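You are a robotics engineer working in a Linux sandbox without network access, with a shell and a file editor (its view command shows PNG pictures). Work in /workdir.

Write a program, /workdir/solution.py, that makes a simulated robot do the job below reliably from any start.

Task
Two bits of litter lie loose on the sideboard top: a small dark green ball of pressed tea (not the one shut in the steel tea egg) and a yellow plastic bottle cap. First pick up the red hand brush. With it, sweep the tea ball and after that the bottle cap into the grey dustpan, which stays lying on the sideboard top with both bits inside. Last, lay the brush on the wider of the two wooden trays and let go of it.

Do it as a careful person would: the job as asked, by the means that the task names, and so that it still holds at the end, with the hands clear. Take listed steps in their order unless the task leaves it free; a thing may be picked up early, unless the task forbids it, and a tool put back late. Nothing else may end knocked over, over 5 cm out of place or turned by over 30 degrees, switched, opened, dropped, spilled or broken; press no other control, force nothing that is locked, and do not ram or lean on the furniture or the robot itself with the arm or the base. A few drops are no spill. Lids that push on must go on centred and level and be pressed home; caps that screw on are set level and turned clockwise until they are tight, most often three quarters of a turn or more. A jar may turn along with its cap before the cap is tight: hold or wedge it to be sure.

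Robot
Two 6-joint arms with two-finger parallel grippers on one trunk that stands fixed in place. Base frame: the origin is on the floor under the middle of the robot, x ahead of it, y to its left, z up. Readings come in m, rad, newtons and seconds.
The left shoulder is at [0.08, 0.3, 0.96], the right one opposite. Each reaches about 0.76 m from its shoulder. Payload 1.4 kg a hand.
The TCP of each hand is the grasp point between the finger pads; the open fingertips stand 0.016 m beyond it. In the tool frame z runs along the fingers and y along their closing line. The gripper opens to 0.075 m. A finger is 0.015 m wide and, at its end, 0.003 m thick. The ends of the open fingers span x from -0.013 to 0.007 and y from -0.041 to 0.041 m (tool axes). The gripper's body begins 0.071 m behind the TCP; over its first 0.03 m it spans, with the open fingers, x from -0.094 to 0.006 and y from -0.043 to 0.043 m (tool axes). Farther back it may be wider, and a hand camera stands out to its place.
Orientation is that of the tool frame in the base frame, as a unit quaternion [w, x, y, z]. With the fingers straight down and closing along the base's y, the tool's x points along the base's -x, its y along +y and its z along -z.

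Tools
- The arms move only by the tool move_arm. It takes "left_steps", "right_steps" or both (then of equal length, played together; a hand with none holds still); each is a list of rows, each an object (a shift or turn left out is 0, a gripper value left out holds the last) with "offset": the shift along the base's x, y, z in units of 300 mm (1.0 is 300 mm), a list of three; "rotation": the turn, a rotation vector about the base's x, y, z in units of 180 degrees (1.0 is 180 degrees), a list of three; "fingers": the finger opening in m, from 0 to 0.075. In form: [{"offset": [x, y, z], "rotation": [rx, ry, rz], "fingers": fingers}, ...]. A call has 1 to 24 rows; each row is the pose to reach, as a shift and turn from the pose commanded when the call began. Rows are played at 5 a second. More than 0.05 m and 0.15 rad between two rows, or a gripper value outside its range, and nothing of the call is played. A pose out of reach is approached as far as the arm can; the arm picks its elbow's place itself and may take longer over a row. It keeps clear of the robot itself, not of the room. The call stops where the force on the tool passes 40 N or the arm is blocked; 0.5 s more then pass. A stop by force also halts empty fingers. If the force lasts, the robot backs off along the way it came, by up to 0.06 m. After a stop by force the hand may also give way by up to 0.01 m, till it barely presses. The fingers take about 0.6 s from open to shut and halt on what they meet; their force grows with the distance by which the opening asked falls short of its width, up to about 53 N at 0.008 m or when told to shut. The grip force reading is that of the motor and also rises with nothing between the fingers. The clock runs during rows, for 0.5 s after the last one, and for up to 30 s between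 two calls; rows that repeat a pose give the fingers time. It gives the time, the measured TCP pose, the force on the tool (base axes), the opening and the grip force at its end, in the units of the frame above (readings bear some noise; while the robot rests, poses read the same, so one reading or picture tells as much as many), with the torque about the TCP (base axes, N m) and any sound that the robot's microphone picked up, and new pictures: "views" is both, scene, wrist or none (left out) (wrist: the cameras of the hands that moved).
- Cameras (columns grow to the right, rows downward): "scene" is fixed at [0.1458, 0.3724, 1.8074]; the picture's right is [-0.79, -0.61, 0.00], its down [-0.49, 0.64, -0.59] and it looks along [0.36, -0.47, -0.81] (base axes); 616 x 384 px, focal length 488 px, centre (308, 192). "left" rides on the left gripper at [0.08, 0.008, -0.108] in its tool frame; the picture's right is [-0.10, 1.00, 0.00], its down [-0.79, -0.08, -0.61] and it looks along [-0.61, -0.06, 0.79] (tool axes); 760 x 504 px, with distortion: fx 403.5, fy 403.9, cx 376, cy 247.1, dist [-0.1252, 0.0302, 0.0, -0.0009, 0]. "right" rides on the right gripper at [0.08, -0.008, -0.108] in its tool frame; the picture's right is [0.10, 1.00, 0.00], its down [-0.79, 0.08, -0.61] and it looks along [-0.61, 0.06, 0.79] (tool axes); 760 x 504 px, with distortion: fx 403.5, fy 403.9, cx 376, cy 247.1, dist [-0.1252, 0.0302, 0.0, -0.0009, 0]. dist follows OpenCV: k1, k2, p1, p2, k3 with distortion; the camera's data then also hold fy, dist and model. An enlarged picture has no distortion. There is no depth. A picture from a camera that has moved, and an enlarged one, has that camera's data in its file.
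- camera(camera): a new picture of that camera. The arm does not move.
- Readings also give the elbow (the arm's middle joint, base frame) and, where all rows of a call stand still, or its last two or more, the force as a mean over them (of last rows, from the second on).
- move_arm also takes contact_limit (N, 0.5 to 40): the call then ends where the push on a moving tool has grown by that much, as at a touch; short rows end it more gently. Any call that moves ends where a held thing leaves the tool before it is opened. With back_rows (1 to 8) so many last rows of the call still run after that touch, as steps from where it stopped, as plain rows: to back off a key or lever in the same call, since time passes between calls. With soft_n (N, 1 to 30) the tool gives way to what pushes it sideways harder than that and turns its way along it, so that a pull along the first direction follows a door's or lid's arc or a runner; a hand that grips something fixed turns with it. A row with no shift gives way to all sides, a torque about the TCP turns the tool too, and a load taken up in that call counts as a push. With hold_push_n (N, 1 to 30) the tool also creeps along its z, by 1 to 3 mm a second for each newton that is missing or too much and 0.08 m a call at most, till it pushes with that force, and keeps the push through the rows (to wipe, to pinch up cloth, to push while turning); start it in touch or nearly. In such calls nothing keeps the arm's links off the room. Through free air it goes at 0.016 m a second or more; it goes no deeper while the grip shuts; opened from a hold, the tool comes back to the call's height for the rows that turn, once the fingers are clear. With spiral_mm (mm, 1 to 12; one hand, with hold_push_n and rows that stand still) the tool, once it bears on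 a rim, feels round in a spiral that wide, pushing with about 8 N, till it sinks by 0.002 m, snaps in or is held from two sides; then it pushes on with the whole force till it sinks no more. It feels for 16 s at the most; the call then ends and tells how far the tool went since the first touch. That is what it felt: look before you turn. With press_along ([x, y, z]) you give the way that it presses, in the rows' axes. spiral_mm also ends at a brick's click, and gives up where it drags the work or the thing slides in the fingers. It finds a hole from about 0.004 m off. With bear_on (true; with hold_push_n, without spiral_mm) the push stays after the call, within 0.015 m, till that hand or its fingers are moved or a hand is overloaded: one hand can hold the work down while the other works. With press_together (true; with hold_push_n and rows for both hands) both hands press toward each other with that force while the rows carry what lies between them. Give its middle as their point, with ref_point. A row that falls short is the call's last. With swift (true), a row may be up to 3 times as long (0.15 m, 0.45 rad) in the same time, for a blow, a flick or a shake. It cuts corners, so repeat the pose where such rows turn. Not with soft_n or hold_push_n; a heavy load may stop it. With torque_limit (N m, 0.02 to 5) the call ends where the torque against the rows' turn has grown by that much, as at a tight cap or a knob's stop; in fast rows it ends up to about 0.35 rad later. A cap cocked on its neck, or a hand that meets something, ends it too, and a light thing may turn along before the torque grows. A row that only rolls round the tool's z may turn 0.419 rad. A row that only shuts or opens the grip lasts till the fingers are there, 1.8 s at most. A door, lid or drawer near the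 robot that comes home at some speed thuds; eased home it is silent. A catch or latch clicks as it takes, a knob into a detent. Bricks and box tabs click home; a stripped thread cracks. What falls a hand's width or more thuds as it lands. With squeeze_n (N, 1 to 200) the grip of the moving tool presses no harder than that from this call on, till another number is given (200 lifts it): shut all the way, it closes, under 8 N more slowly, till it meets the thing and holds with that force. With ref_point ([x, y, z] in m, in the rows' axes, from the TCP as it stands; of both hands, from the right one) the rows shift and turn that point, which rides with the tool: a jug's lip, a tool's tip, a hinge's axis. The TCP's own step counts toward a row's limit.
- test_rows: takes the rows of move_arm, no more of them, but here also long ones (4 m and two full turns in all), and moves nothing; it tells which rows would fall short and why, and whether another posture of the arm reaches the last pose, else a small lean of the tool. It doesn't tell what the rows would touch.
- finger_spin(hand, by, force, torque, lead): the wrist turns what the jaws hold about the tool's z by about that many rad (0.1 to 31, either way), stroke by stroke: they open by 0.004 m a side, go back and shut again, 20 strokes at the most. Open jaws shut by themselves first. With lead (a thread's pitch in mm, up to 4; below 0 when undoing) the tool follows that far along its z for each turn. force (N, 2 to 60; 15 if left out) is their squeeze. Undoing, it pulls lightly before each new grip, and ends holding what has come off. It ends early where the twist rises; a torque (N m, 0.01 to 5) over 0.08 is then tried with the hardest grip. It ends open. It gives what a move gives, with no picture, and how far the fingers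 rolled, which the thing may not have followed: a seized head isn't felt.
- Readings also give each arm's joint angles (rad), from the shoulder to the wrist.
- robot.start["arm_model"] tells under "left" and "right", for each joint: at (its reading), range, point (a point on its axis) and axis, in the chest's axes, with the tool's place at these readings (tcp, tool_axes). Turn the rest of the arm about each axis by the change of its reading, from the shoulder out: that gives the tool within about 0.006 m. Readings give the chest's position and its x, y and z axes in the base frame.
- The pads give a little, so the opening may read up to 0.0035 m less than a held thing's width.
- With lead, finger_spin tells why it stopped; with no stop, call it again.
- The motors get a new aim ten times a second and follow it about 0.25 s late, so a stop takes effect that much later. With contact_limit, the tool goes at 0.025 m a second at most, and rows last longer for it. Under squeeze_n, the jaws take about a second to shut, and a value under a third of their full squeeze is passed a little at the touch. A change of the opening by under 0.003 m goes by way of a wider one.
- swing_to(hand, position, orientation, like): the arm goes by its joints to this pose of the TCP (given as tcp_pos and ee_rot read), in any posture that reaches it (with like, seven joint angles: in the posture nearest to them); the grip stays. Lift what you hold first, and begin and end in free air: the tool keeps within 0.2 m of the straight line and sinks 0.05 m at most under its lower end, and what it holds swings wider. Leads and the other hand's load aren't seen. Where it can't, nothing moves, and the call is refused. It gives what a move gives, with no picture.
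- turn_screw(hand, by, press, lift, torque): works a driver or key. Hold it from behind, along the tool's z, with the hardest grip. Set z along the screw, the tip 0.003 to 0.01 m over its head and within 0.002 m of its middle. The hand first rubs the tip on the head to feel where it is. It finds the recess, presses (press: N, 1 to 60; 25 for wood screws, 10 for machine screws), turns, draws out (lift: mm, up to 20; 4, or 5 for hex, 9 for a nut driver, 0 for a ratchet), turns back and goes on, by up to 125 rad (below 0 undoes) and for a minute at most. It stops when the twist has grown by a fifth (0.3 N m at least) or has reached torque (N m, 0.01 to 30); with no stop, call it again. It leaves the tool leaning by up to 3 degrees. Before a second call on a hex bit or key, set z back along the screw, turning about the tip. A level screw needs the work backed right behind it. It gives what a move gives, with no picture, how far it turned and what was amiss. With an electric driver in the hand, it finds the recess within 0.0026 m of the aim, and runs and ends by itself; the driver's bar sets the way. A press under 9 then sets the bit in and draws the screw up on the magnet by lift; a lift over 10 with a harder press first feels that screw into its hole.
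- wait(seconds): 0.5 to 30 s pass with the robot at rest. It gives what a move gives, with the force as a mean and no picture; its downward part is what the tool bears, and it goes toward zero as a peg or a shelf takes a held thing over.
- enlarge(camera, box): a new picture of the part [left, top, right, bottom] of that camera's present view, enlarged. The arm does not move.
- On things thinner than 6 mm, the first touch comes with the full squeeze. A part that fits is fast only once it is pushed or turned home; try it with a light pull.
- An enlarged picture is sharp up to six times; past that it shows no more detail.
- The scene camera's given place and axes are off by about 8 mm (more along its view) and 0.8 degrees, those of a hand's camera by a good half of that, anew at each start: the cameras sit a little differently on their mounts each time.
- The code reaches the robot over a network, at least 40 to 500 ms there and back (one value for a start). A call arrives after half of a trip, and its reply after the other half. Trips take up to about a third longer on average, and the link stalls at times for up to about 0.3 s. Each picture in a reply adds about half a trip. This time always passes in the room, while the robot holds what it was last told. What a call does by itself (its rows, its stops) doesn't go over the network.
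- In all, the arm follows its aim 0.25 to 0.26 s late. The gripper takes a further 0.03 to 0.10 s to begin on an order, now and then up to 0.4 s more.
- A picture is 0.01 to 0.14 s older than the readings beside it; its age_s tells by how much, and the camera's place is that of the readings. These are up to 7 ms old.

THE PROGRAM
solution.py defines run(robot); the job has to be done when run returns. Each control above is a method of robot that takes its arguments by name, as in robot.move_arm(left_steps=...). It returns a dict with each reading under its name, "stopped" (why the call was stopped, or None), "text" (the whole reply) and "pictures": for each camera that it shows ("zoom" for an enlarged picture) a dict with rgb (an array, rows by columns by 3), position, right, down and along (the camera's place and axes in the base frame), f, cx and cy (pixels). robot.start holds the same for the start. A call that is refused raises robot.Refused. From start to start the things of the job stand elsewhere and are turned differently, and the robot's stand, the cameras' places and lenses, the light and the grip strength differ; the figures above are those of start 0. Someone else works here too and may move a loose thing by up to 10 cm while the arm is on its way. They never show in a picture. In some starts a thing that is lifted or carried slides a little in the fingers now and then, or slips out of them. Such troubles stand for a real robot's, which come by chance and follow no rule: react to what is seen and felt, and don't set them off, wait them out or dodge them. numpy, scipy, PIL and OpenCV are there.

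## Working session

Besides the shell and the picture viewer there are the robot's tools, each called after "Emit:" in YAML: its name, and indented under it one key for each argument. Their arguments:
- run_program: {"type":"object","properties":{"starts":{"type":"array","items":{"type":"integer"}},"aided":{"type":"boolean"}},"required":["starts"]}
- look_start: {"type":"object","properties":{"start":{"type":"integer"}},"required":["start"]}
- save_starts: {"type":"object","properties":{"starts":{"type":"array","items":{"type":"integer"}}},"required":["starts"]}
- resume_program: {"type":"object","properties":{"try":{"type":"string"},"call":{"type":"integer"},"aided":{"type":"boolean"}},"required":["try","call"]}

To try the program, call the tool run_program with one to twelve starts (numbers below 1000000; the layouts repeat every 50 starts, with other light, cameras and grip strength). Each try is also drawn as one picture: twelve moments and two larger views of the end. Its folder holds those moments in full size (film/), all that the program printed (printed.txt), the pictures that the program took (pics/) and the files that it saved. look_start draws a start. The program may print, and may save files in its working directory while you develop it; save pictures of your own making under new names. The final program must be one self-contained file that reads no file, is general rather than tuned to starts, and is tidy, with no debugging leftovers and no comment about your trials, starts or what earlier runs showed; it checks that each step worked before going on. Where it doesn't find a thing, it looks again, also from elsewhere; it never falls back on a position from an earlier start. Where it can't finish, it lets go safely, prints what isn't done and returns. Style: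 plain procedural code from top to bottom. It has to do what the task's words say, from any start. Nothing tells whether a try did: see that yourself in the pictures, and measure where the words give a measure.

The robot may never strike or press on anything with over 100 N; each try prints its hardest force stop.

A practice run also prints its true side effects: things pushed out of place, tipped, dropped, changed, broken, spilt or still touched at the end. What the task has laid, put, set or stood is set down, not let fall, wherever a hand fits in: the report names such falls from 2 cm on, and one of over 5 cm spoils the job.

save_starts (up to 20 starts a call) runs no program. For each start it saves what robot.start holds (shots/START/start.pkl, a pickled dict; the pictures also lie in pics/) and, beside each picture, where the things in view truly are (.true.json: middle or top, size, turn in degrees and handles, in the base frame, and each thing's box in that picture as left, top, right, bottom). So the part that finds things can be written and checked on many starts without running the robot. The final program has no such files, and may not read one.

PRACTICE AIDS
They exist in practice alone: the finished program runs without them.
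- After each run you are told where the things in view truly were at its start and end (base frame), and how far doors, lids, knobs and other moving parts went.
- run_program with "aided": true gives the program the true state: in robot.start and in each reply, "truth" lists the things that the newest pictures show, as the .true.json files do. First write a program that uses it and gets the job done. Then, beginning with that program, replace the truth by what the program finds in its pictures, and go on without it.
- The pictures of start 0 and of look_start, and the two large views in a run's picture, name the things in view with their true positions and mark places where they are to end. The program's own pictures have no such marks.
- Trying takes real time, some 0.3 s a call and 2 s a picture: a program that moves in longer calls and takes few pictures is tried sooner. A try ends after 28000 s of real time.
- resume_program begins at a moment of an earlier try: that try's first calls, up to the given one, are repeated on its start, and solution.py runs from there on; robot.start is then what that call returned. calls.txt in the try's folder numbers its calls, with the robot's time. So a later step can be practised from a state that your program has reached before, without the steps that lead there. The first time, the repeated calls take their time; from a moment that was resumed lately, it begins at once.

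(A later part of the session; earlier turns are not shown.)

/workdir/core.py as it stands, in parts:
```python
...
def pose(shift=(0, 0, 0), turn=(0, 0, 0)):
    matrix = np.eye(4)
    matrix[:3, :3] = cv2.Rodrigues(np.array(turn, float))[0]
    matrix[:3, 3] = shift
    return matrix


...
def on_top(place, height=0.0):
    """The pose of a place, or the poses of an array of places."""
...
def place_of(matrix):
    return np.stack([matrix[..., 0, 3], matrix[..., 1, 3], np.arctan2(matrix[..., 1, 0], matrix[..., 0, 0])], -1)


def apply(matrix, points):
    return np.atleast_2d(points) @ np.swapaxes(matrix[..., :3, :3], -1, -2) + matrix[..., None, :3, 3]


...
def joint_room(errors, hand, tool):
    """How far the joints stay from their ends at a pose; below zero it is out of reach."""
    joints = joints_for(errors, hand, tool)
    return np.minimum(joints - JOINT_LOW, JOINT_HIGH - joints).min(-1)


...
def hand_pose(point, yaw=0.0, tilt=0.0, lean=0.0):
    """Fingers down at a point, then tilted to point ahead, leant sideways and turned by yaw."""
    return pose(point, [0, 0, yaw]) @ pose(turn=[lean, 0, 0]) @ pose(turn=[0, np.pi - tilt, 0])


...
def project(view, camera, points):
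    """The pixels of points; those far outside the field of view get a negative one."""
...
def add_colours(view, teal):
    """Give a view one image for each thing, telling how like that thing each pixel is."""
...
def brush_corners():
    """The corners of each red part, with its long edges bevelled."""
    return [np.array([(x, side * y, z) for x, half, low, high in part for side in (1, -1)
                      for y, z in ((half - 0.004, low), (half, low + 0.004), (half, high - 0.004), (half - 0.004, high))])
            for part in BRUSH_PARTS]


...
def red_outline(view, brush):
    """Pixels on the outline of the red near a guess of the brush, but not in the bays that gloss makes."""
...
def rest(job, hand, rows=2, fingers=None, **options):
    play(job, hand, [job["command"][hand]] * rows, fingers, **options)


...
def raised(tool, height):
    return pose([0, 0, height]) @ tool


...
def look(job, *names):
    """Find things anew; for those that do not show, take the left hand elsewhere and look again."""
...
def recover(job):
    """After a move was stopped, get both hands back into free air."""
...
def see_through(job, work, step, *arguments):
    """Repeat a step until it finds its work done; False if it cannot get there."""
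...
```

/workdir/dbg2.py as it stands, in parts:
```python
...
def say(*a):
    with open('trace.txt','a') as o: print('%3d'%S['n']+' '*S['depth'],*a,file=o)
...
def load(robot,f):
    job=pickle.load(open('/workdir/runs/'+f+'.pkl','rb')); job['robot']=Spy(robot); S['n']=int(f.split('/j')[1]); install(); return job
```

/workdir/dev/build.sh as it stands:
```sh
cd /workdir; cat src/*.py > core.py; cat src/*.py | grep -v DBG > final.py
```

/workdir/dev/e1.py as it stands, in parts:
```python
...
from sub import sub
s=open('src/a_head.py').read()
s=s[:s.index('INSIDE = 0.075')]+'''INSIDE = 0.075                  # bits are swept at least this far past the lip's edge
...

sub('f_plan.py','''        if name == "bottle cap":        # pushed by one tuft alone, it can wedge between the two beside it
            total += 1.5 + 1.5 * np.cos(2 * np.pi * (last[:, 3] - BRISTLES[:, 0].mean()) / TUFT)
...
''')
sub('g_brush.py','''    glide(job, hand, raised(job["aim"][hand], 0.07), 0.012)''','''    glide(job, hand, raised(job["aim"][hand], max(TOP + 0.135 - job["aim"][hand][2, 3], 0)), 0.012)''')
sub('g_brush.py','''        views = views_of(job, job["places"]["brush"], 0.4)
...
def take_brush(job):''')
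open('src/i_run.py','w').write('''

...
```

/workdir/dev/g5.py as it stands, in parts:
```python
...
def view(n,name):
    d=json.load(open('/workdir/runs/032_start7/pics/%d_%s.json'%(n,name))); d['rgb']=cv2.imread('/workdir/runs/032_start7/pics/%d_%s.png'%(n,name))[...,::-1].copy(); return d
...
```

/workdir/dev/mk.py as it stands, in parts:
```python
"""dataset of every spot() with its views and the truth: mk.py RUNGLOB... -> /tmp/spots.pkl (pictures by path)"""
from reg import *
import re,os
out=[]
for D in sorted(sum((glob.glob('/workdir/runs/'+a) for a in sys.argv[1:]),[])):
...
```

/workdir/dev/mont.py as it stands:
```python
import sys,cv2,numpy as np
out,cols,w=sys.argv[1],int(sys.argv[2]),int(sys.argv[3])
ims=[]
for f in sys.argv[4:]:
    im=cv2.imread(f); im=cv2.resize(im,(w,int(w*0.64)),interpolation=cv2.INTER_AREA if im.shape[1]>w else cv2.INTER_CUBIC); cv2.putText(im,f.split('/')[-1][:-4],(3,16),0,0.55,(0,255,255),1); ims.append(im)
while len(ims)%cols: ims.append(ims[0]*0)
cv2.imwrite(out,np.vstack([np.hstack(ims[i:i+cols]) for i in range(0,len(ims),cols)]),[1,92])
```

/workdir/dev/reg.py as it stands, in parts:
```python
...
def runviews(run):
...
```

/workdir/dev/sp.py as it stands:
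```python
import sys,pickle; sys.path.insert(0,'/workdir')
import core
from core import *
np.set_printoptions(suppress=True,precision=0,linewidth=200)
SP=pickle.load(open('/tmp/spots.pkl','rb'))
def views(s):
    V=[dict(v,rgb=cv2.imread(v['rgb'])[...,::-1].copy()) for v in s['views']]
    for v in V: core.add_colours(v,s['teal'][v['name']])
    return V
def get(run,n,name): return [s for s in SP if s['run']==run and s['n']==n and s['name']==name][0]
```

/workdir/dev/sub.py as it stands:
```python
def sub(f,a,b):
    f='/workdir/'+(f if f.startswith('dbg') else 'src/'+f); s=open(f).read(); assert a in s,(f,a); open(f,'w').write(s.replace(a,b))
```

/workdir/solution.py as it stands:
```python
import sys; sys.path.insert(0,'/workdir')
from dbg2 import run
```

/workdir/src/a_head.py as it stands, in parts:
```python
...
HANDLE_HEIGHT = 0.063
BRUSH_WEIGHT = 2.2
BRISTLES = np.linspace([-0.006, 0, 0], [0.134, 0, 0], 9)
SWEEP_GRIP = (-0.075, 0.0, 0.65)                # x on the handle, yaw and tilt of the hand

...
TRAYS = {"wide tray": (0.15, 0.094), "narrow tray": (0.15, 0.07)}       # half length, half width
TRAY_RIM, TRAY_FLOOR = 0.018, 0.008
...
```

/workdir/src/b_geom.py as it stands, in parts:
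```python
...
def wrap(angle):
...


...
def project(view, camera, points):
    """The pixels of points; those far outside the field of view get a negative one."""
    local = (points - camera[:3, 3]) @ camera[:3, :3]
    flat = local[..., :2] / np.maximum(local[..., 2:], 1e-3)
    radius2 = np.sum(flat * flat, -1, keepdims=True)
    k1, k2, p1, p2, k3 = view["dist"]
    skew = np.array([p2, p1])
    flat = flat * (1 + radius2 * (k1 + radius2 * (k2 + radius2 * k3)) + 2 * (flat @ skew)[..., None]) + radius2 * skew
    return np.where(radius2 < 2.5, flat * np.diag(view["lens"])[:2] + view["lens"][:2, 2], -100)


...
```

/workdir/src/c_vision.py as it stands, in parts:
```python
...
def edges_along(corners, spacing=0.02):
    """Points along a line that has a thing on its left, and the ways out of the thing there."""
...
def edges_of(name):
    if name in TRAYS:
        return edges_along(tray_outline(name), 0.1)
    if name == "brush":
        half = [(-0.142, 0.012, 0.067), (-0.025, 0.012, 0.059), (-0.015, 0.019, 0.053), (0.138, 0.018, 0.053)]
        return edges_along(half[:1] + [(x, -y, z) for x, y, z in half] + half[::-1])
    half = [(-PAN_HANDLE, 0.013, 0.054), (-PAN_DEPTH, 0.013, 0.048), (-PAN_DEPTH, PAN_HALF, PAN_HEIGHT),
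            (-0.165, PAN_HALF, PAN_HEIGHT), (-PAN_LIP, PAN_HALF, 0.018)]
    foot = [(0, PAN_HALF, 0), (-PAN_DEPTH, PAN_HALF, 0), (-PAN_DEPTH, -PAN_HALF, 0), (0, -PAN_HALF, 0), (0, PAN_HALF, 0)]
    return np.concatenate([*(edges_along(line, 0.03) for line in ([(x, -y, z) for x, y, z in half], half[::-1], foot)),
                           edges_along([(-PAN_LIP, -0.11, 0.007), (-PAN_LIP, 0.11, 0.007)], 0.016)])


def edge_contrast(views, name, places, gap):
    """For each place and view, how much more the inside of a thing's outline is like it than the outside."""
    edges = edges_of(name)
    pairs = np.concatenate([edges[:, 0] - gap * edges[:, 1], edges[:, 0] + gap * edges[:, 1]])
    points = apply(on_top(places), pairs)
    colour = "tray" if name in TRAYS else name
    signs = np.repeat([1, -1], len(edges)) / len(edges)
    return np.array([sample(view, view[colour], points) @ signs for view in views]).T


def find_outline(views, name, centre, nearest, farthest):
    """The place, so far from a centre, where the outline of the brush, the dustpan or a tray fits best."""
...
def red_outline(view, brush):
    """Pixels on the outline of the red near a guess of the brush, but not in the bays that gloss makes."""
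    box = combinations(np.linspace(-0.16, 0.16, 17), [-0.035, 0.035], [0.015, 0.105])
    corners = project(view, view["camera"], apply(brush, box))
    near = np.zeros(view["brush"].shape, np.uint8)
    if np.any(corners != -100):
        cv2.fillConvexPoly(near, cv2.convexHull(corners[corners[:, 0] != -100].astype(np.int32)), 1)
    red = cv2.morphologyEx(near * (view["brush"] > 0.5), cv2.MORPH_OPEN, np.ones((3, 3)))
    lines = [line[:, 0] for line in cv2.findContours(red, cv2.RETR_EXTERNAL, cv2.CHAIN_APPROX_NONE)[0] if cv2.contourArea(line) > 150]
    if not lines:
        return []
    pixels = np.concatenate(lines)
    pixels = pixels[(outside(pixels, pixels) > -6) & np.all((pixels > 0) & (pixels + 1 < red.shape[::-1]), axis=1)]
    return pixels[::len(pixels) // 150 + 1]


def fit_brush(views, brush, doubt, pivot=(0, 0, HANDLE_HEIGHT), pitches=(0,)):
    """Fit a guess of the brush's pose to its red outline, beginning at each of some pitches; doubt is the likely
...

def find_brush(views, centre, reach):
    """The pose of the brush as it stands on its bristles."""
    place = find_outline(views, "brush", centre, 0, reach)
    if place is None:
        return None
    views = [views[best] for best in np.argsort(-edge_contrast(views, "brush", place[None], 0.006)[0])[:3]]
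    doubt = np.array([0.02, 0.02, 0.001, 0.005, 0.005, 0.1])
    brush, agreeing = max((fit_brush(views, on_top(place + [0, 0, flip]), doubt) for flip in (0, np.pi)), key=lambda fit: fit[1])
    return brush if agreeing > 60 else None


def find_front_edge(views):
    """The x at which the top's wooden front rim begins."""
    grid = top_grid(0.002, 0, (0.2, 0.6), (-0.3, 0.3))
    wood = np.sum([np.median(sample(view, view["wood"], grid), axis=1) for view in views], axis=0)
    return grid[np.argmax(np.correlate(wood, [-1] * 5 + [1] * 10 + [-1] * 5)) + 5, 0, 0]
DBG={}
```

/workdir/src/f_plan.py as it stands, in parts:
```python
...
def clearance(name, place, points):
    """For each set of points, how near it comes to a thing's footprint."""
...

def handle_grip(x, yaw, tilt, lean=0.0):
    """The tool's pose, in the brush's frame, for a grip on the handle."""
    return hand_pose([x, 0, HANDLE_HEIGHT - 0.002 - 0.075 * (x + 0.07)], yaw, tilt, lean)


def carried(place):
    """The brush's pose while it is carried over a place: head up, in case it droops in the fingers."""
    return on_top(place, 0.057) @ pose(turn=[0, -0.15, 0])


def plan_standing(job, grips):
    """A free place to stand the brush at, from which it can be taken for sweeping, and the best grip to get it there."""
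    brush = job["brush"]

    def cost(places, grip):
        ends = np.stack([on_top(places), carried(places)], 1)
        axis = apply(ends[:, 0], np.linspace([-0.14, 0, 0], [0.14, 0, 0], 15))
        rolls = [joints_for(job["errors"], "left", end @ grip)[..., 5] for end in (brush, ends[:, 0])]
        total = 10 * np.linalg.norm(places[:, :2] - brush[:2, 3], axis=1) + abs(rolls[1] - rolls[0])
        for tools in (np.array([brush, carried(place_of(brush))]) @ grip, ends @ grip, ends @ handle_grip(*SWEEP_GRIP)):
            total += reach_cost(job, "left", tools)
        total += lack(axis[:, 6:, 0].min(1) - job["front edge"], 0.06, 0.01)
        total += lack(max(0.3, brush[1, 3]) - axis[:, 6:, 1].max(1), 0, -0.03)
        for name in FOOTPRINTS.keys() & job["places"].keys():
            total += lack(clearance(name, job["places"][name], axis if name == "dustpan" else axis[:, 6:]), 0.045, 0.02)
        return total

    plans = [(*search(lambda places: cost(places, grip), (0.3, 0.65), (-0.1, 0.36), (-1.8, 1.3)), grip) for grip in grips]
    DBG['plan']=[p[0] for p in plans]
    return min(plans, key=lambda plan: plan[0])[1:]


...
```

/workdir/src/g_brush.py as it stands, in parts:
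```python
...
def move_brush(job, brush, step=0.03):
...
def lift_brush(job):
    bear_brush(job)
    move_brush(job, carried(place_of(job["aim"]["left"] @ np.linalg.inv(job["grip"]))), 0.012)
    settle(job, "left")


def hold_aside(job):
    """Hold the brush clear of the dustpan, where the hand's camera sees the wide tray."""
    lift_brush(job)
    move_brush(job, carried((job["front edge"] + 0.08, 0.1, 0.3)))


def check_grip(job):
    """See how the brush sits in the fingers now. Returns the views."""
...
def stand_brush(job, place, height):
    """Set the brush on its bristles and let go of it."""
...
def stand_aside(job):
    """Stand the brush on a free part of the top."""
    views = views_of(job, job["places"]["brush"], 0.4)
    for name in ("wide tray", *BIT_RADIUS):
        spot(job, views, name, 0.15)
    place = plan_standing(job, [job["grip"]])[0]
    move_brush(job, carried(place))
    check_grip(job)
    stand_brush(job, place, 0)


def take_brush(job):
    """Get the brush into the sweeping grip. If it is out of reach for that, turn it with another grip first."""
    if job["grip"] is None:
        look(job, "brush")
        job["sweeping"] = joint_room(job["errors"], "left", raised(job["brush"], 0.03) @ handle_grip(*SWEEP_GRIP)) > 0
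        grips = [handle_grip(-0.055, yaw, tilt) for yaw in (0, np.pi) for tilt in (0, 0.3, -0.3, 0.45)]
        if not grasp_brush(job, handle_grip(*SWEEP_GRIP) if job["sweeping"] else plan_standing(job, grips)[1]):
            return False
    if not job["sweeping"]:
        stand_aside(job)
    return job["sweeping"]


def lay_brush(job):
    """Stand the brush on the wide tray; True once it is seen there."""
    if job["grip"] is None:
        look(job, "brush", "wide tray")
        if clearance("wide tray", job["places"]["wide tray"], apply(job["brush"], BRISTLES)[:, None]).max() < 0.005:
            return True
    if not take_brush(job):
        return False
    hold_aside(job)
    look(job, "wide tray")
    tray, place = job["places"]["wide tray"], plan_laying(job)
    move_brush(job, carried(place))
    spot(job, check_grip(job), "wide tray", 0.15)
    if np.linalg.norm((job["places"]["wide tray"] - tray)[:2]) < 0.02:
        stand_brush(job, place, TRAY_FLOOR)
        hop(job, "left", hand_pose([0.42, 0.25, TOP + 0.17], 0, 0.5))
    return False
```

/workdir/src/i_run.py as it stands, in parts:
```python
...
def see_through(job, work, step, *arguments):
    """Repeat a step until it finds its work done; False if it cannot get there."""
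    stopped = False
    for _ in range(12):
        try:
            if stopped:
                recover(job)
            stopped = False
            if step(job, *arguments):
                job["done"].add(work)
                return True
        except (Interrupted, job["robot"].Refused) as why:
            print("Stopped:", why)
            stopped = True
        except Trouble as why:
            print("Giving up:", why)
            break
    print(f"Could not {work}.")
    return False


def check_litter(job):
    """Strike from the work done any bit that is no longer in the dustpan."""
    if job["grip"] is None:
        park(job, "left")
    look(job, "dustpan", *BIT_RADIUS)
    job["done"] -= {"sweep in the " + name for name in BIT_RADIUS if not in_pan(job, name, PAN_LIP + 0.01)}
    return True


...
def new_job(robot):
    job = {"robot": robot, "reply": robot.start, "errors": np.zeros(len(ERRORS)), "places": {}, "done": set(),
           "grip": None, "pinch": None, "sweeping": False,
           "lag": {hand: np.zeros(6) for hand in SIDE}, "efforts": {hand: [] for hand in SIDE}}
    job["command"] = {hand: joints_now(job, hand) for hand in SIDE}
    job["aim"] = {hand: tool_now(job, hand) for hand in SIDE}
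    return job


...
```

```bash
cd /workdir; cp -r src dev/src_040; python - <<'E'
import sys; sys.path.insert(0,'dev')
from sub import sub
sub('a_head.py','''BRUSH_WEIGHT = 2.2
''','''BRUSH_WEIGHT = 2.2
FALLEN_ROLL, FALLEN_HEIGHT = 1.5, 0.016         # how it rests when it has fallen on its side
''')
sub('c_vision.py','''    if name == "brush":
        half = [(-0.142, 0.012, 0.067), (-0.025, 0.012, 0.059), (-0.015, 0.019, 0.053), (0.138, 0.018, 0.053)]
        return edges_along(half[:1] + [(x, -y, z) for x, y, z in half] + half[::-1])
''','''    if name in ("brush", "fallen brush"):
        half = [(-0.142, 0.012, 0.067), (-0.025, 0.012, 0.059), (-0.015, 0.019, 0.053), (0.138, 0.018, 0.053)]
        half = half if name == "brush" else [(x, 0.012, 0.02) for x, _, _ in half]
        return edges_along(half[:1] + [(x, -y, z) for x, y, z in half] + half[::-1])
''')
s=open('src/c_vision.py').read()
s=s.replace('''    colour = "tray" if name in TRAYS else name
''','''    colour = name.split()[-1]
''')
a=s.index('def find_brush'); b=s.index('def find_front_edge')
s=s[:a]+'''def find_brush(views, centre, reach):
    """The pose of the brush as it stands on its bristles or lies on its side."""
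    doubt, fits = np.array([0.02, 0.02, 0.001, 0.005, 0.005, 0.1]), []
    on_sides = [pose([0, side * HANDLE_HEIGHT, FALLEN_HEIGHT], [side * FALLEN_ROLL, 0, 0]) for side in (1, -1)]
    for name, postures, likelihood in (("brush", [pose()], 1), ("fallen brush", on_sides, 0.8)):
        place = find_outline(views, name, centre, 0, reach)
        if place is not None:
            views = [views[best] for best in np.argsort(-edge_contrast(views, name, place[None], 0.006)[0])[:3]]
            for guess in [on_top(place + [0, 0, flip]) @ posture for flip in (0, np.pi) for posture in postures]:
                brush, agreeing = fit_brush(views, guess, doubt)
                fits.append((brush, likelihood * agreeing))
    DBG['fits']=[f[1] for f in fits]
    return max([(None, 60)] + fits, key=lambda fit: fit[1])[0]


'''+s[b:]
open('src/c_vision.py','w').write(s)
sub('f_plan.py','''def handle_grip(x, yaw, tilt, lean=0.0):
    """The tool's pose, in the brush's frame, for a grip on the handle."""
    return hand_pose([x, 0, HANDLE_HEIGHT - 0.002 - 0.075 * (x + 0.07)], yaw, tilt, lean)
''','''def handle_grip(x, yaw, tilt, roll=0.0):
    """The tool's pose, in the brush's frame, for a grip from above on the handle of a brush that has this roll."""
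    axis = pose([x, 0, HANDLE_HEIGHT - 0.075 * (x + 0.07)], [-0.9 * roll, 0, 0])
    return axis @ hand_pose([0, 0, 0.003 if roll else -0.002], yaw, tilt)
''')
sub('f_plan.py','''def carried(place):''','''def carried(place, roll=0.0):''')
sub('f_plan.py','''pose(turn=[0, -0.15, 0])
''','''pose(turn=[0, -0.15, 0]) @ pose(turn=[roll, 0, 0])
''')
sub('f_plan.py','''    brush = job["brush"]

    def cost(places, grip):
        ends = np.stack([on_top(places), carried(places)], 1)
''','''    brush = job["brush"]
    starts = np.array([brush, carried(place_of(brush), job["roll"])])

    def cost(places, grip):
        ends, upright_ends = (np.stack([on_top(places), carried(places, roll)], 1) for roll in (job["roll"], 0))
''')
sub('f_plan.py','''(np.array([brush, carried(place_of(brush))]) @ grip, ends @ grip, ends @ handle_grip(*SWEEP_GRIP))''','''(starts @ grip, ends @ grip, upright_ends @ handle_grip(*SWEEP_GRIP))''')
sub('f_plan.py','''        rolls = [joints''','''        twists = [joints''')
sub('f_plan.py','''abs(rolls[1] - rolls[0])''','''abs(twists[1] - twists[0])''')
sub('g_brush.py','''np.linalg.inv(job["grip"]))), 0.012)''','''np.linalg.inv(job["grip"])), job["roll"]), 0.012)''')
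sub('g_brush.py','''    move_brush(job, carried(place))
    check_grip(job)''','''    move_brush(job, carried(place, job["roll"]))
    check_grip(job)''')
sub('g_brush.py','''0.1, 0.3)))''','''0.1, 0.3), job["roll"]))''')
sub('g_brush.py','''    """Get the brush into the sweeping grip. If it is out of reach for that, turn it with another grip first."""
    if job["grip"] is None:
        look(job, "brush")
        job["sweeping"] = joint_room(job["errors"], "left", raised(job["brush"], 0.03) @ handle_grip(*SWEEP_GRIP)) > 0
        grips = [handle_grip(-0.055, yaw, tilt) for''','''    """Get the brush into the sweeping grip. If it has fallen or is out of reach for that, stand it anew with another."""
    if job["grip"] is None:
        look(job, "brush")
        job["roll"] = FALLEN_ROLL * round(job["brush"][2, 1])
        room = joint_room(job["errors"], "left", raised(job["brush"], 0.03) @ handle_grip(*SWEEP_GRIP))
        job["sweeping"] = room > 0 and not job["roll"]
        grips = [handle_grip(-0.055, yaw, tilt, job["roll"]) for''')
sub('g_brush.py','''    if job["grip"] is None:
        look(job, "brush", "wide tray")
        if clearance("wide tray", job["places"]["wide tray"], apply(job["brush"], BRISTLES)[:, None]).max() < 0.005:
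            return True
''','''    if job.pop("laid", False):
        look(job, "brush", "wide tray")
        head = apply(job["brush"], BRISTLES + [0, 0, 0.04])
        if clearance("wide tray", job["places"]["wide tray"], head[:, None]).max() < 0.005:
            return True
''')
sub('g_brush.py','''        stand_brush(job, place, TRAY_FLOOR)
''','''        stand_brush(job, place, TRAY_FLOOR)
        job["laid"] = True
''')
sub('i_run.py','''"sweeping": False,''','''"sweeping": False, "roll": 0.0,''')
sub('i_run.py','range(12)','range(18)')
E
sh dev/build.sh; grep -E "[A-Z]{4}| plan" runs/040_start1008/trace.txt; cd dev; python mk.py '032*' '038*' '040*'; cat > d5.py <<'E'
from sp import *
cv2.setNumThreads(1); o=[]
for s in [s for s in SP if s['name']=='brush'][int(sys.argv[1])::2]:
    b=find_brush(views(s),s['true'],.15); f=DBG['fits']; r=max(f[2:]+[0])/max(f[:2]); o.append(r*100)
    if b is None or r>.8: print(s['run'],s['n'],np.array(f))
print(np.percentile(o,[50,75,90,97]))
E
time (python d5.py 0 & python d5.py 1; wait)
```

```text
  0 SURVEY
 75 SWEEP_IN tea ball
 97  plan 2 tea ball (657 -10 -19) [ 72. 196.] pan (598 -85 84)
139 SWEEP_IN tea ball
143 SWEEP_IN bottle cap
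147  plan 4 bottle cap (518 -22 -11) [ 65. 207.] pan (515 -121 84)
171 SWEEP_IN bottle cap
175 LEAVE_PAN
185 LEAVE_PAN
189 LAY_BRUSH
208 LAY_BRUSH
1341
038_start184 55 [101.  50.  84.  46.  20.  57.]
[36. 44. 53. 70.]
Still running in the background as job /tmp/bash_jobs.1000/026c8e34c23d (pid 7614).
```

```bash
cd /workdir; sleep 60; cat /tmp/bash_jobs.1000/026c8e34c23d/stdout | tail -5; cat > dev/drop.py <<'E'
import sys; sys.path.insert(0,'/workdir')
from dbg2 import *
def run(robot):
    job=load(robot,'040_start1008/j143'); job['reply']=robot.move_arm(left_steps=[{'offset':[0,0,0]}]); job['roll']=0
    for place,roll in (((.5,.1,-.2),0),((.5,.1,-.2),.35),((.5,.1,-.2),-.35),((.45,.13,-1.3),.35),((.45,.13,-1.3),-.35)):
        core.move_brush(job,carried(place,roll)); rest(job,'left',8,fingers=.05); job['grip']=None; say('DROP',place,roll)
        recover(job)
        if not see_through(job,'pick up',core.take_brush): break
E
cp dev/drop.py solution.py
```

```text
189 LAY_BRUSH
208 LAY_BRUSH
1341
038_start184 55 [101.  50.  84.  46.  20.  57.]
[36. 44. 53. 70.]
```

Emit:
resume_program:
  try: "040_start1008"
  call: 143
  aided: true

```text
start 1008: the program ran to its end; ended at 691 s after 314 calls; force stops 0; side effects: none; picture: runs/041_start1008/film.png
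truly, at the start (base frame, m): hand brush middle [0.388, 0.14, 0.889], turned -85.0 degrees; pressed tea nugget middle [0.662, -0.006, 0.859], turned 129.0 degrees; dustpan middle [0.59, -0.258, 0.882], turned 90.0 degrees; lid middle [0.52, -0.02, 0.856], turned -90.0 degrees; wide wooden tray middle [0.593, 0.307, 0.859], turned 8.0 degrees; middle left sideboard drawer middle [0.537, -0.289, 0.715], slid to 0.0 (shut 0.0, open 0.32); far left sideboard drawer middle [0.537, 0.194, 0.715], slid to 0.0 (shut 0.0, open 0.32); narrow wooden tray middle [0.802, -0.107, 0.859], turned -105.0 degrees
truly, at the end (base frame, m): hand brush middle [0.535, 0.076, 0.868], turned -32.0 degrees; pressed tea nugget middle [0.61, -0.195, 0.863], turned 170.0 degrees; dustpan middle [0.585, -0.257, 0.882], turned 84.0 degrees; lid middle [0.52, -0.02, 0.856], turned -90.0 degrees; wide wooden tray middle [0.593, 0.307, 0.859], turned 8.0 degrees; torn wrapper scrap middle [0.809, -0.045, 0.86], its own corners [[0.812, -0.057, 0.858], [0.793, -0.049, 0.858], [0.805, -0.042, 0.861], [0.822, -0.032, 0.858]], 100% lying open; narrow wooden tray middle [0.802, -0.107, 0.859], turned -105.0 degrees; empty tea wrapper middle [0.829, -0.081, 0.862], its own corners [[0.799, -0.069, 0.858], [0.806, -0.12, 0.862], [0.875, -0.102, 0.87], [0.859, -0.038, 0.861]], 100% lying open; glass middle [0.898, -0.324, 0.893], turned -90.0 degrees
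truly, parts that move: middle left sideboard drawer slides from 0 (shut) to 320 (open) mm: 0 at the start, 0 to 0 on the way, 0 at the end; far left sideboard drawer slides from 0 (shut) to 320 (open) mm: 0 at the start, 0 to 0 on the way, 0 at the end
Stopped: the fingers missed the handle
Stopped: the fingers missed the handle
Stopped: the fingers missed the handle
Stopped: the fingers missed the handle
Stopped: the fingers missed the handle
Stopped: the fingers missed the handle
Stopped: the fingers missed the handle
Stopped: the fingers missed the handle
Stopped: the fingers missed the handle
Stopped: the fingers missed the handle
Stopped: the fingers missed the handle
Stopped: the fingers missed the handle
Stopped: the fingers missed the handle
Stopped: the fingers missed the handle
Stopped: the fingers missed the handle
Stopped: the fingers missed the handle
Stopped: the fingers missed the handle
Could not pick up.
```

```bash
cd /workdir; cat /tmp/bash_jobs.1000/026c8e34c23d/stdout | tail -3; head -12 runs/041*/trace.txt | cut -c1-200; P=runs/041_start1008/pics; python dev/mont.py dev/a.png 3 500 $(ls $P/*_zoom.png | sed -n '1,3p') $(ls $P/*_left.png | grep -v /000_ | sed -n '1,3p')
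```

```text
038_start184 55 [101.  50.  84.  46.  20.  57.]
[36. 44. 53. 70.]
[29. 35. 43. 49.]
145 DROP (0.5, 0.1, -0.2) 0
153 brush (518 105 33) s[63.  0.  0.] err (-1 0 0) tilt0 f0
153 grasp [-75.   0.  61.] y0 t37 l0
159  brush (519 103 32) s[-15.  60.   0.] err (0 -2 -1) tilt0 f0
171  grip [-75.  -0.  62.] y0 t38 l0 w21.6 agree 171 h56 true f37 t8 err [ 2. -1.  0.]
173 DROP (0.5, 0.1, -0.2) 0.35
181 brush (537 42 -24) s[80. 54.  6.] err (2 -34 8) tilt90 f0
181 grasp [-75.   0.  61.] y0 t37 l0
187  brush (548 49 -25) s[83. 70.  6.] err (13 -27 7) tilt90 f0
197 brush (520 -11 -28) s[83. 54.  5.] err (-15 -87 4) tilt90 f0
197 grasp [-55.  -3.  63.] y0 t26 l77
203  brush (552 55 -27) s[69. 72.  0.] err (17 -21 5) tilt90 f0
```

View /workdir/dev/a.png

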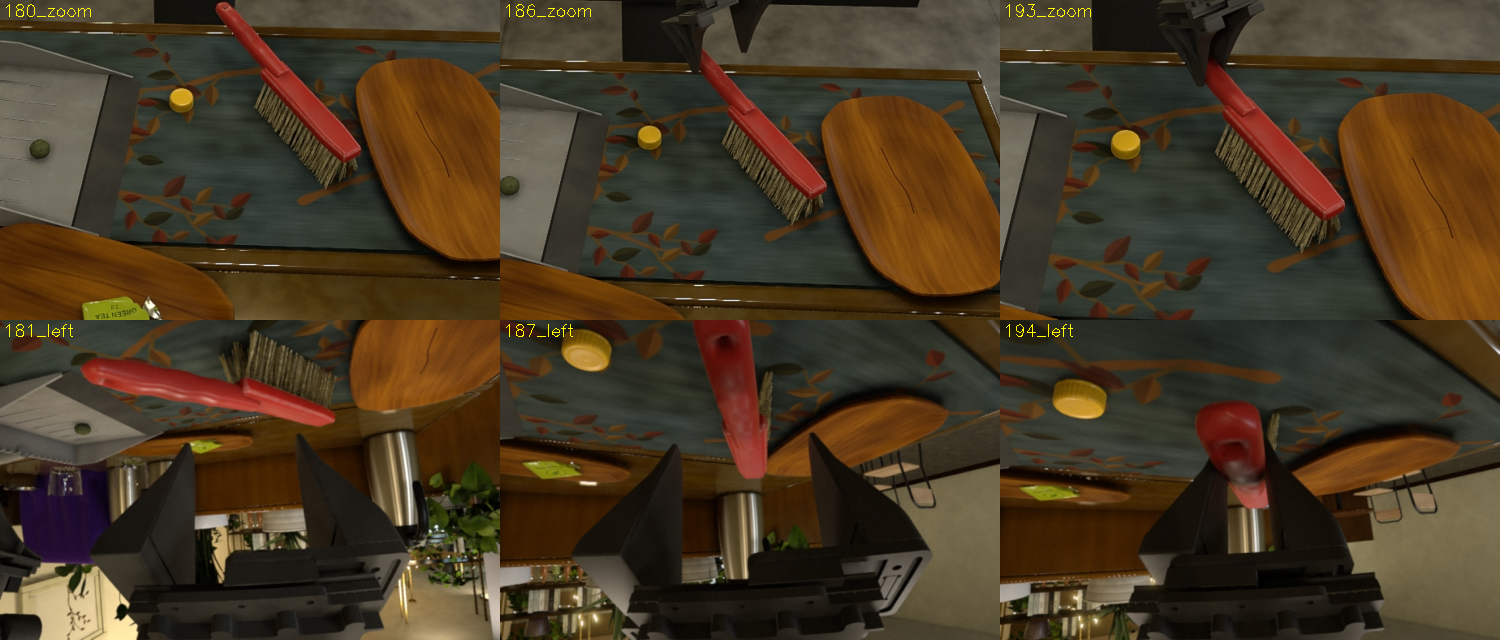

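```bash
cd /workdir/dev; cat > d6.py <<'E'
from reg import *
job,V=runviews('041_start1008'); V=[v for v in V if v['n']>0]
for v in V: add_colours(v,job['teal'][v['name']])
G=[V[i:i+3] for i in range(0,len(V),3)]; ims=[]; np.set_printoptions(precision=0)
for k in range(4,12):
    g=G[k]; b=find_brush(g,np.array([.535,.076]),.15); print(k,np.array(DBG['fits']),apply(b,[0,0,.039])*1e3,np.degrees(place_of(b)[2]).round(),b[2,1].round())
    if k in (4,5,7):
      for v in g[:2]:
        im=v['rgb'][...,::-1].copy()
        for part in brush_corners(): cv2.polylines(im,[cv2.convexHull(project(v,v['camera'],apply(b,part)).astype(np.int32))],True,(0,255,0),1)
        ims.append(cv2.resize(im,(500,320),interpolation=cv2.INTER_AREA))
cv2.imwrite('a.png',np.vstack([np.hstack(ims[::2]),np.hstack(ims[1::2])]))
E
python d6.py
```

```text
Traceback (most recent call last):
  File "/workdir/dev/d6.py", line 6, in <module>
    g=G[k]; b=find_brush(g,np.array([.535,.076]),.15); print(k,np.array(DBG['fits']),apply(b,[0,0,.039])*1e3,np.degrees(place_of(b)[2]).round(),b[2,1].round())
                                                                                     ~~~~~^^^^^^^^^^^^^^
  File "/workdir/core.py", line 112, in apply
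    return np.atleast_2d(points) @ np.swapaxes(matrix[..., :3, :3], -1, -2) + matrix[..., None, :3, 3]
                                               ~~~~~~^^^^^^^^^^^^^
TypeError: 'NoneType' object is not subscriptable
```

View /workdir/dev/a.png

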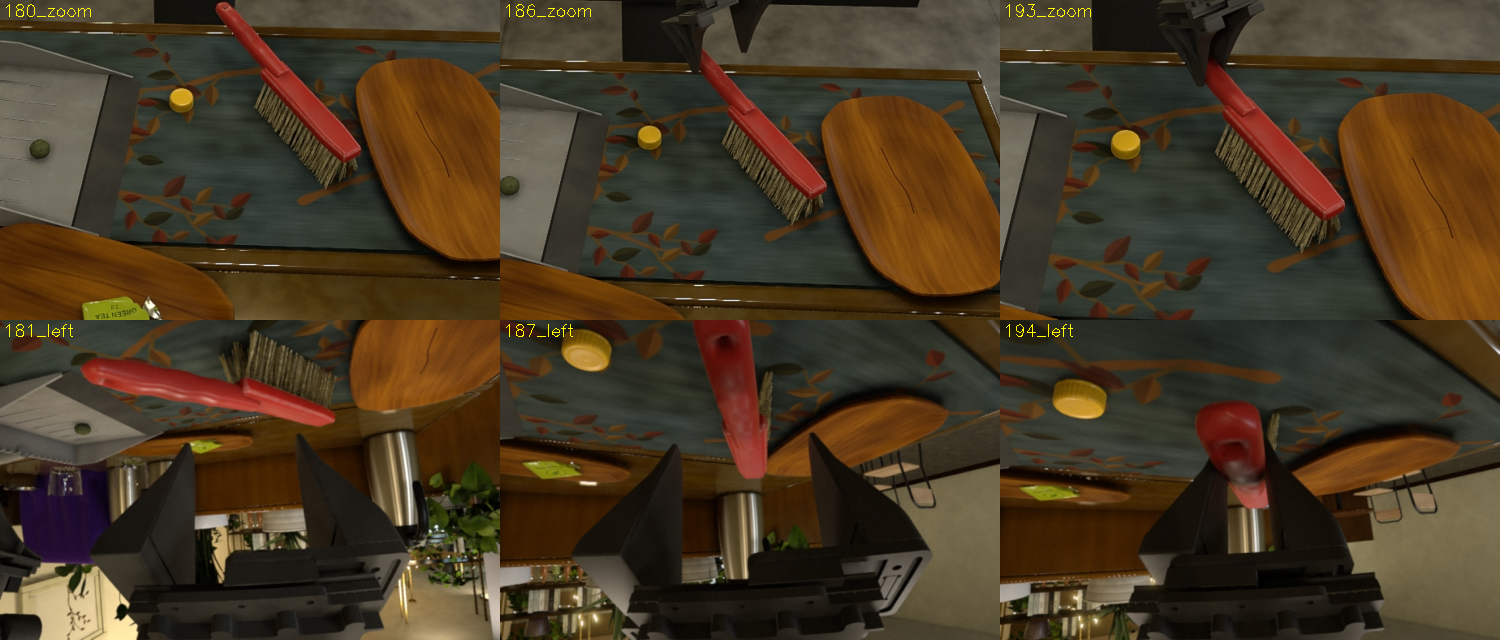

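```bash
cd /workdir/dev; sed -i 's/b=find_brush(g,np.array(\[.535,.076\]),.15); /b=find_brush(g,np.array([.535,.076]),.15); b=pose() if b is None else b; /; s/k in (4,5,7)/k in (4,5,7)/' d6.py; python d6.py && echo drawn
```

```text
4 [52. 42. 49. 42. 33. 38.] [[ 0.  0. 39.]] 0.0 0.0
5 [ 81. 117.  84. 115.  65.  62.] [[548.  49. 889.]] -25.0 0.0
6 [ 62. 113.  78.  64.  40.  60.] [[555.  49. 889.]] -26.0 0.0
7 [ 72. 133.  42.  60.  66.  98.] [[552.  55. 889.]] -27.0 0.0
8 [ 90. 143.  41.  59.  63. 105.] [[563.  50. 889.]] -27.0 0.0
9 [ 96. 148.  40. 115.  78.  46.] [[565.  48. 889.]] -27.0 0.0
10 [ 81. 123.  39. 103.  72.  71.] [[552.  54. 889.]] -27.0 0.0
11 [ 87. 134.  45. 110.  73.  66.] [[554.  54. 889.]] -27.0 0.0
drawn
```

View /workdir/dev/a.png

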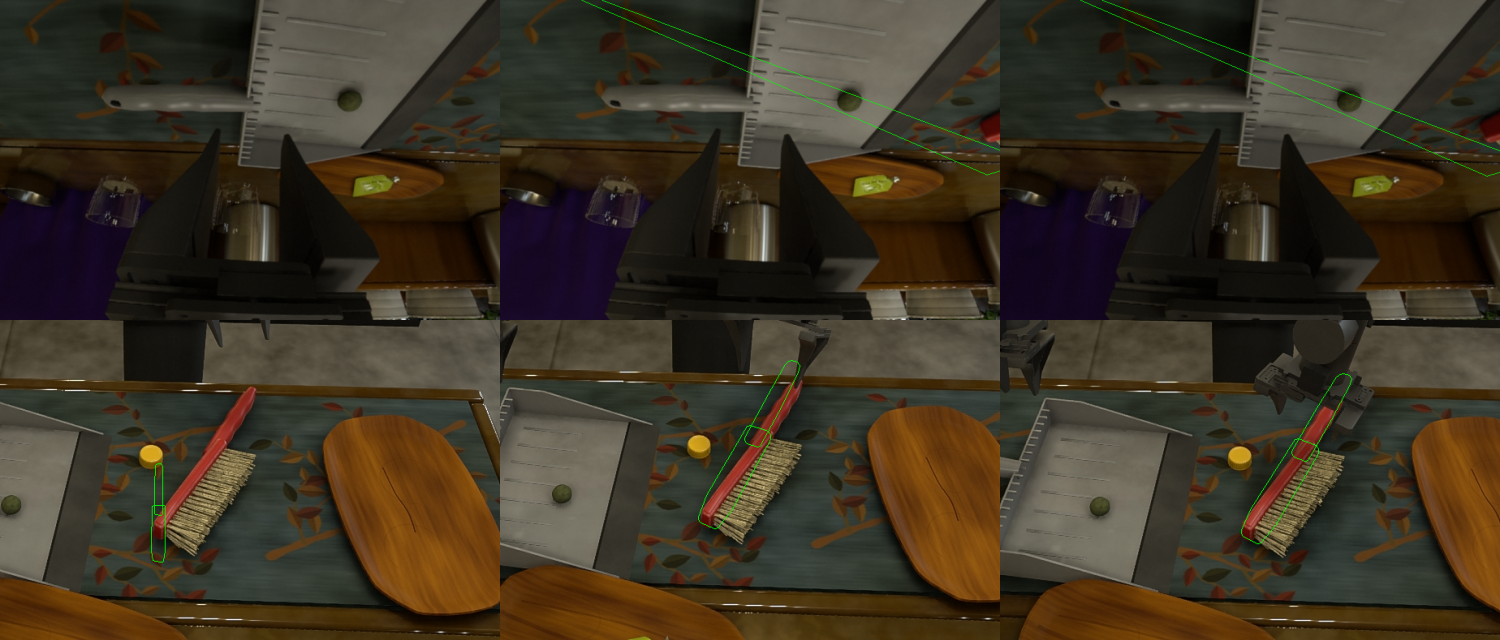

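```bash
cd /workdir/dev; cat > d6.py <<'E'
from reg import *
job,V=runviews('041_start1008'); V=[v for v in V if v['n']>=180]
for v in V: add_colours(v,job['teal'][v['name']])
G=[V[i:i+3] for i in range(0,len(V),3)]; ims=[]; np.set_printoptions(precision=0)
T=on_top([.535,.075,np.radians(-32)],.018)@pose(turn=[np.pi/2,0,0])@pose([0,0,-.039])
for k in range(4,12):
    g=G[k]; b=find_brush(g,np.array([.535,.076]),.15); b=pose() if b is None else b; f,n=fit_brush(g,T,np.array([0.02, 0.02, 0.001, 0.005, 0.005, 0.1]))
    print(k,np.array(DBG['fits']),apply(b,[0,0,.039])*1e3,np.degrees(place_of(b)[2]).round(),b[2,1].round(),'true start',n,apply(f,[0,0,.039])*1e3,find_outline(g,'fallen brush',np.array([.535,.076]),0,.15)*[1e3,1e3,57])
    if k in (4,5,7):
      for v in g[:2]:
        im=v['rgb'][...,::-1].copy()
        for part in brush_corners(): cv2.polylines(im,[cv2.convexHull(project(v,v['camera'],apply(T,part)).astype(np.int32))],True,(0,255,0),1)
        for p in red_outline(v,T): cv2.circle(im,tuple(map(int,p)),1,(255,255,0))
        ims.append(cv2.resize(im,(500,320),interpolation=cv2.INTER_AREA))
cv2.imwrite('a.png',np.vstack([np.hstack(ims[::2]),np.hstack(ims[1::2])]))
E
python d6.py || rm a.png
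```

```text
4 [ 71. 102.  84.  81.  53.  54.] [[537.  42. 888.]] -24.0 -0.0 true start 152 [[534.  75. 868.]] [526.  55. -29.]
5 [ 81. 116.  85. 116.  64.  61.] [[548.  49. 889.]] -25.0 0.0 true start 176 [[535.  74. 867.]] [531.  53. -28.]
6 [ 34.  97.  73.  49.  75. 110.] [[541.  21. 871.]] -28.0 -1.0 true start 164 [[534.  74. 865.]] [526.  56. 151.]
7 [ 86. 147.  44.  52.  74. 112.] [[552.  55. 889.]] -27.0 0.0 true start 122 [[533.  75. 867.]] [541.  47. 151.]
8 [ 92. 146.  43.  59. 128.  90.] [[563.  50. 889.]] -27.0 0.0 true start 111 [[534.  74. 868.]] [540.  48. 151.]
9 [ 97. 146.  40. 124.  74.  43.] [[565.  48. 889.]] -27.0 0.0 true start 129 [[533.  74. 866.]] [530.  53. -28.]
10 [ 83. 123.  39. 102.  72.  71.] [[552.  54. 889.]] -27.0 0.0 true start 149 [[533.  74. 866.]] [529.  53. -28.]
11 [ 82. 135.  32. 108.  72.  68.] [[554.  54. 889.]] -27.0 0.0 true start 124 [[533.  74. 867.]] [529.  53. -28.]
```

View /workdir/dev/a.png

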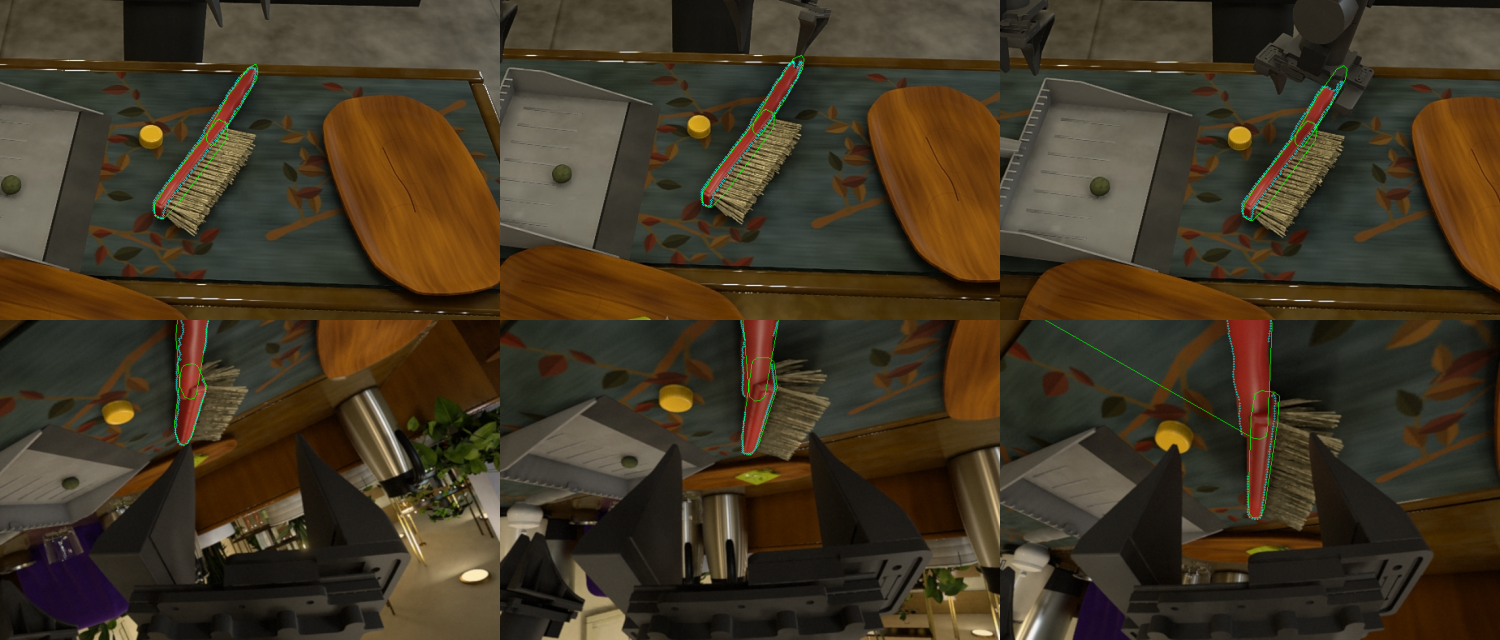

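```bash
cd /workdir; python - <<'E'
import sys; sys.path.insert(0,'dev')
from sub import sub
sub('a_head.py','FALLEN_ROLL, FALLEN_HEIGHT = 1.5, 0.016 ','FALLEN_ROLL, FALLEN_HEIGHT = 1.55, 0.017')
sub('b_geom.py','''    """The pixels of points; those far outside the field of view get a negative one."""
''','''    """The pixels at which a camera with this pose sees points."""
''')
sub('b_geom.py','radius2 = np.sum(flat * flat, -1, keepdims=True)','radius2 = np.minimum(np.sum(flat * flat, -1, keepdims=True), 2.5)')
sub('b_geom.py','''    flat = flat * (1 + radius2 * (k1 + radius2 * (k2 + radius2 * k3)) + 2 * (flat @ skew)[..., None]) + radius2 * skew
    return np.where(radius2 < 2.5, flat * np.diag(view["lens"])[:2] + view["lens"][:2, 2], -100)''','''    scale = 1 + radius2 * (k1 + radius2 * (k2 + radius2 * k3)) + 2 * (np.clip(flat, -2, 2) @ skew)[..., None]
    return (flat * scale + radius2 * skew) * np.diag(view["lens"])[:2] + view["lens"][:2, 2]''')
sub('c_vision.py','''    if np.any(corners != -100):
        cv2.fillConvexPoly(near, cv2.convexHull(corners[corners[:, 0] != -100].astype(np.int32)), 1)
''','''    corners = corners[abs(corners - view["lens"][:2, 2]).max(1) < 1.3 * view["lens"][0, 0]]
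    if len(corners):
        cv2.fillConvexPoly(near, cv2.convexHull(corners.astype(np.int32)), 1)
''')
sub('c_vision.py','''    doubt, fits = np.array([0.02, 0.02, 0.001, 0.005, 0.005, 0.1]), []''','''    doubt, fits = np.array([[0.02, 0.02, 0.001], [0.005, 0.005, 0.1]]), []''')
sub('c_vision.py','''            for guess in [on_top(place + [0, 0, flip]) @ posture for flip in (0, np.pi) for posture in postures]:
                brush, agreeing = fit_brush(views, guess, doubt)
''','''            for flip, posture in [(flip, posture) for flip in (0, np.pi) for posture in postures]:
                guess = on_top(place + [0, 0, flip]) @ posture
                brush, agreeing = fit_brush(views, guess, np.ravel(doubt @ abs(posture[:3, :3])))
''')
sub('c_vision.py','on_sides, 0.8)','on_sides, 0.9)')
E
sh dev/build.sh; cd dev; python d6.py | cut -c1-110; cat > d5.py <<'E'
from sp import *
cv2.setNumThreads(1); o=[]
for s in [s for s in SP if s['name']=='brush' and len(s['views'])==3][int(sys.argv[1])::2]:
    b=find_brush(views(s),s['true'],.15); f=DBG['fits']; r=max(f[2:]+[0])/max(f[:2]); o.append(r*100)
    if b is None or r>.75 or np.linalg.norm(b[:2,3]-s['true'][:2])>.018 or abs(wrap(place_of(b)[2]-s['true'][2]))>.05: print(s['run'],s['n'],np.array(f),b is not None and (place_of(b)-s['true'])*[1e3,1e3,57])
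print(np.percentile(o,[50,75,90,97]))
E
export OMP_NUM_THREADS=1 OPENBLAS_NUM_THREADS=1; time (python d5.py 0 & python d5.py 1; wait)
```

```text
4 [ 61.  50. 154.  94.  80.  71.] [[537.  73. 868.]] -32.0 1.0 true start 180 [[537.  73. 869.]] [526.  55. -2
5 [ 60.  46. 151. 104.  91.  82.] [[536.  72. 868.]] -32.0 1.0 true start 183 [[537.  72. 868.]] [531.  53. -2
6 [ 49.  39.  82.  87. 150.  58.] [[535.  71. 868.]] -32.0 1.0 true start 177 [[536.  72. 866.]] [526.  56. 15
7 [ 57.  80.  85. 105. 135. 101.] [[536.  72. 868.]] -32.0 1.0 true start 143 [[536.  73. 871.]] [541.  47. 15
8 [ 57.  80.  75.  94. 161. 104.] [[536.  71. 868.]] -32.0 1.0 true start 152 [[537.  72. 871.]] [540.  48. 15
9 [ 68.  77. 148.  91.  86.  94.] [[535.  71. 868.]] -32.0 1.0 true start 143 [[536.  72. 870.]] [530.  53. -2
10 [ 50.  58. 160.  74.  71.  76.] [[536.  71. 868.]] -32.0 1.0 true start 168 [[536.  72. 870.]] [529.  53. -
11 [ 51.  39. 150. 106.  77.  98.] [[536.  71. 868.]] -33.0 1.0 true start 157 [[536.  72. 869.]] [529.  53. -
038_start184 55 [101.  50.  85.  57.  22.  52.] [-2. -7.  0.]
[33. 40. 50. 72.]
032_start7 53 [114.  58.  32.  29.  58.  91.] [-3. -0.  0.]
038_start7 56 [113.  60.  32.  28.  56.  89.] [-3. -0.  0.]
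[32. 39. 45. 58.]
real	4m51.465s
user	9m14.591s
sys	0m12.907s
```

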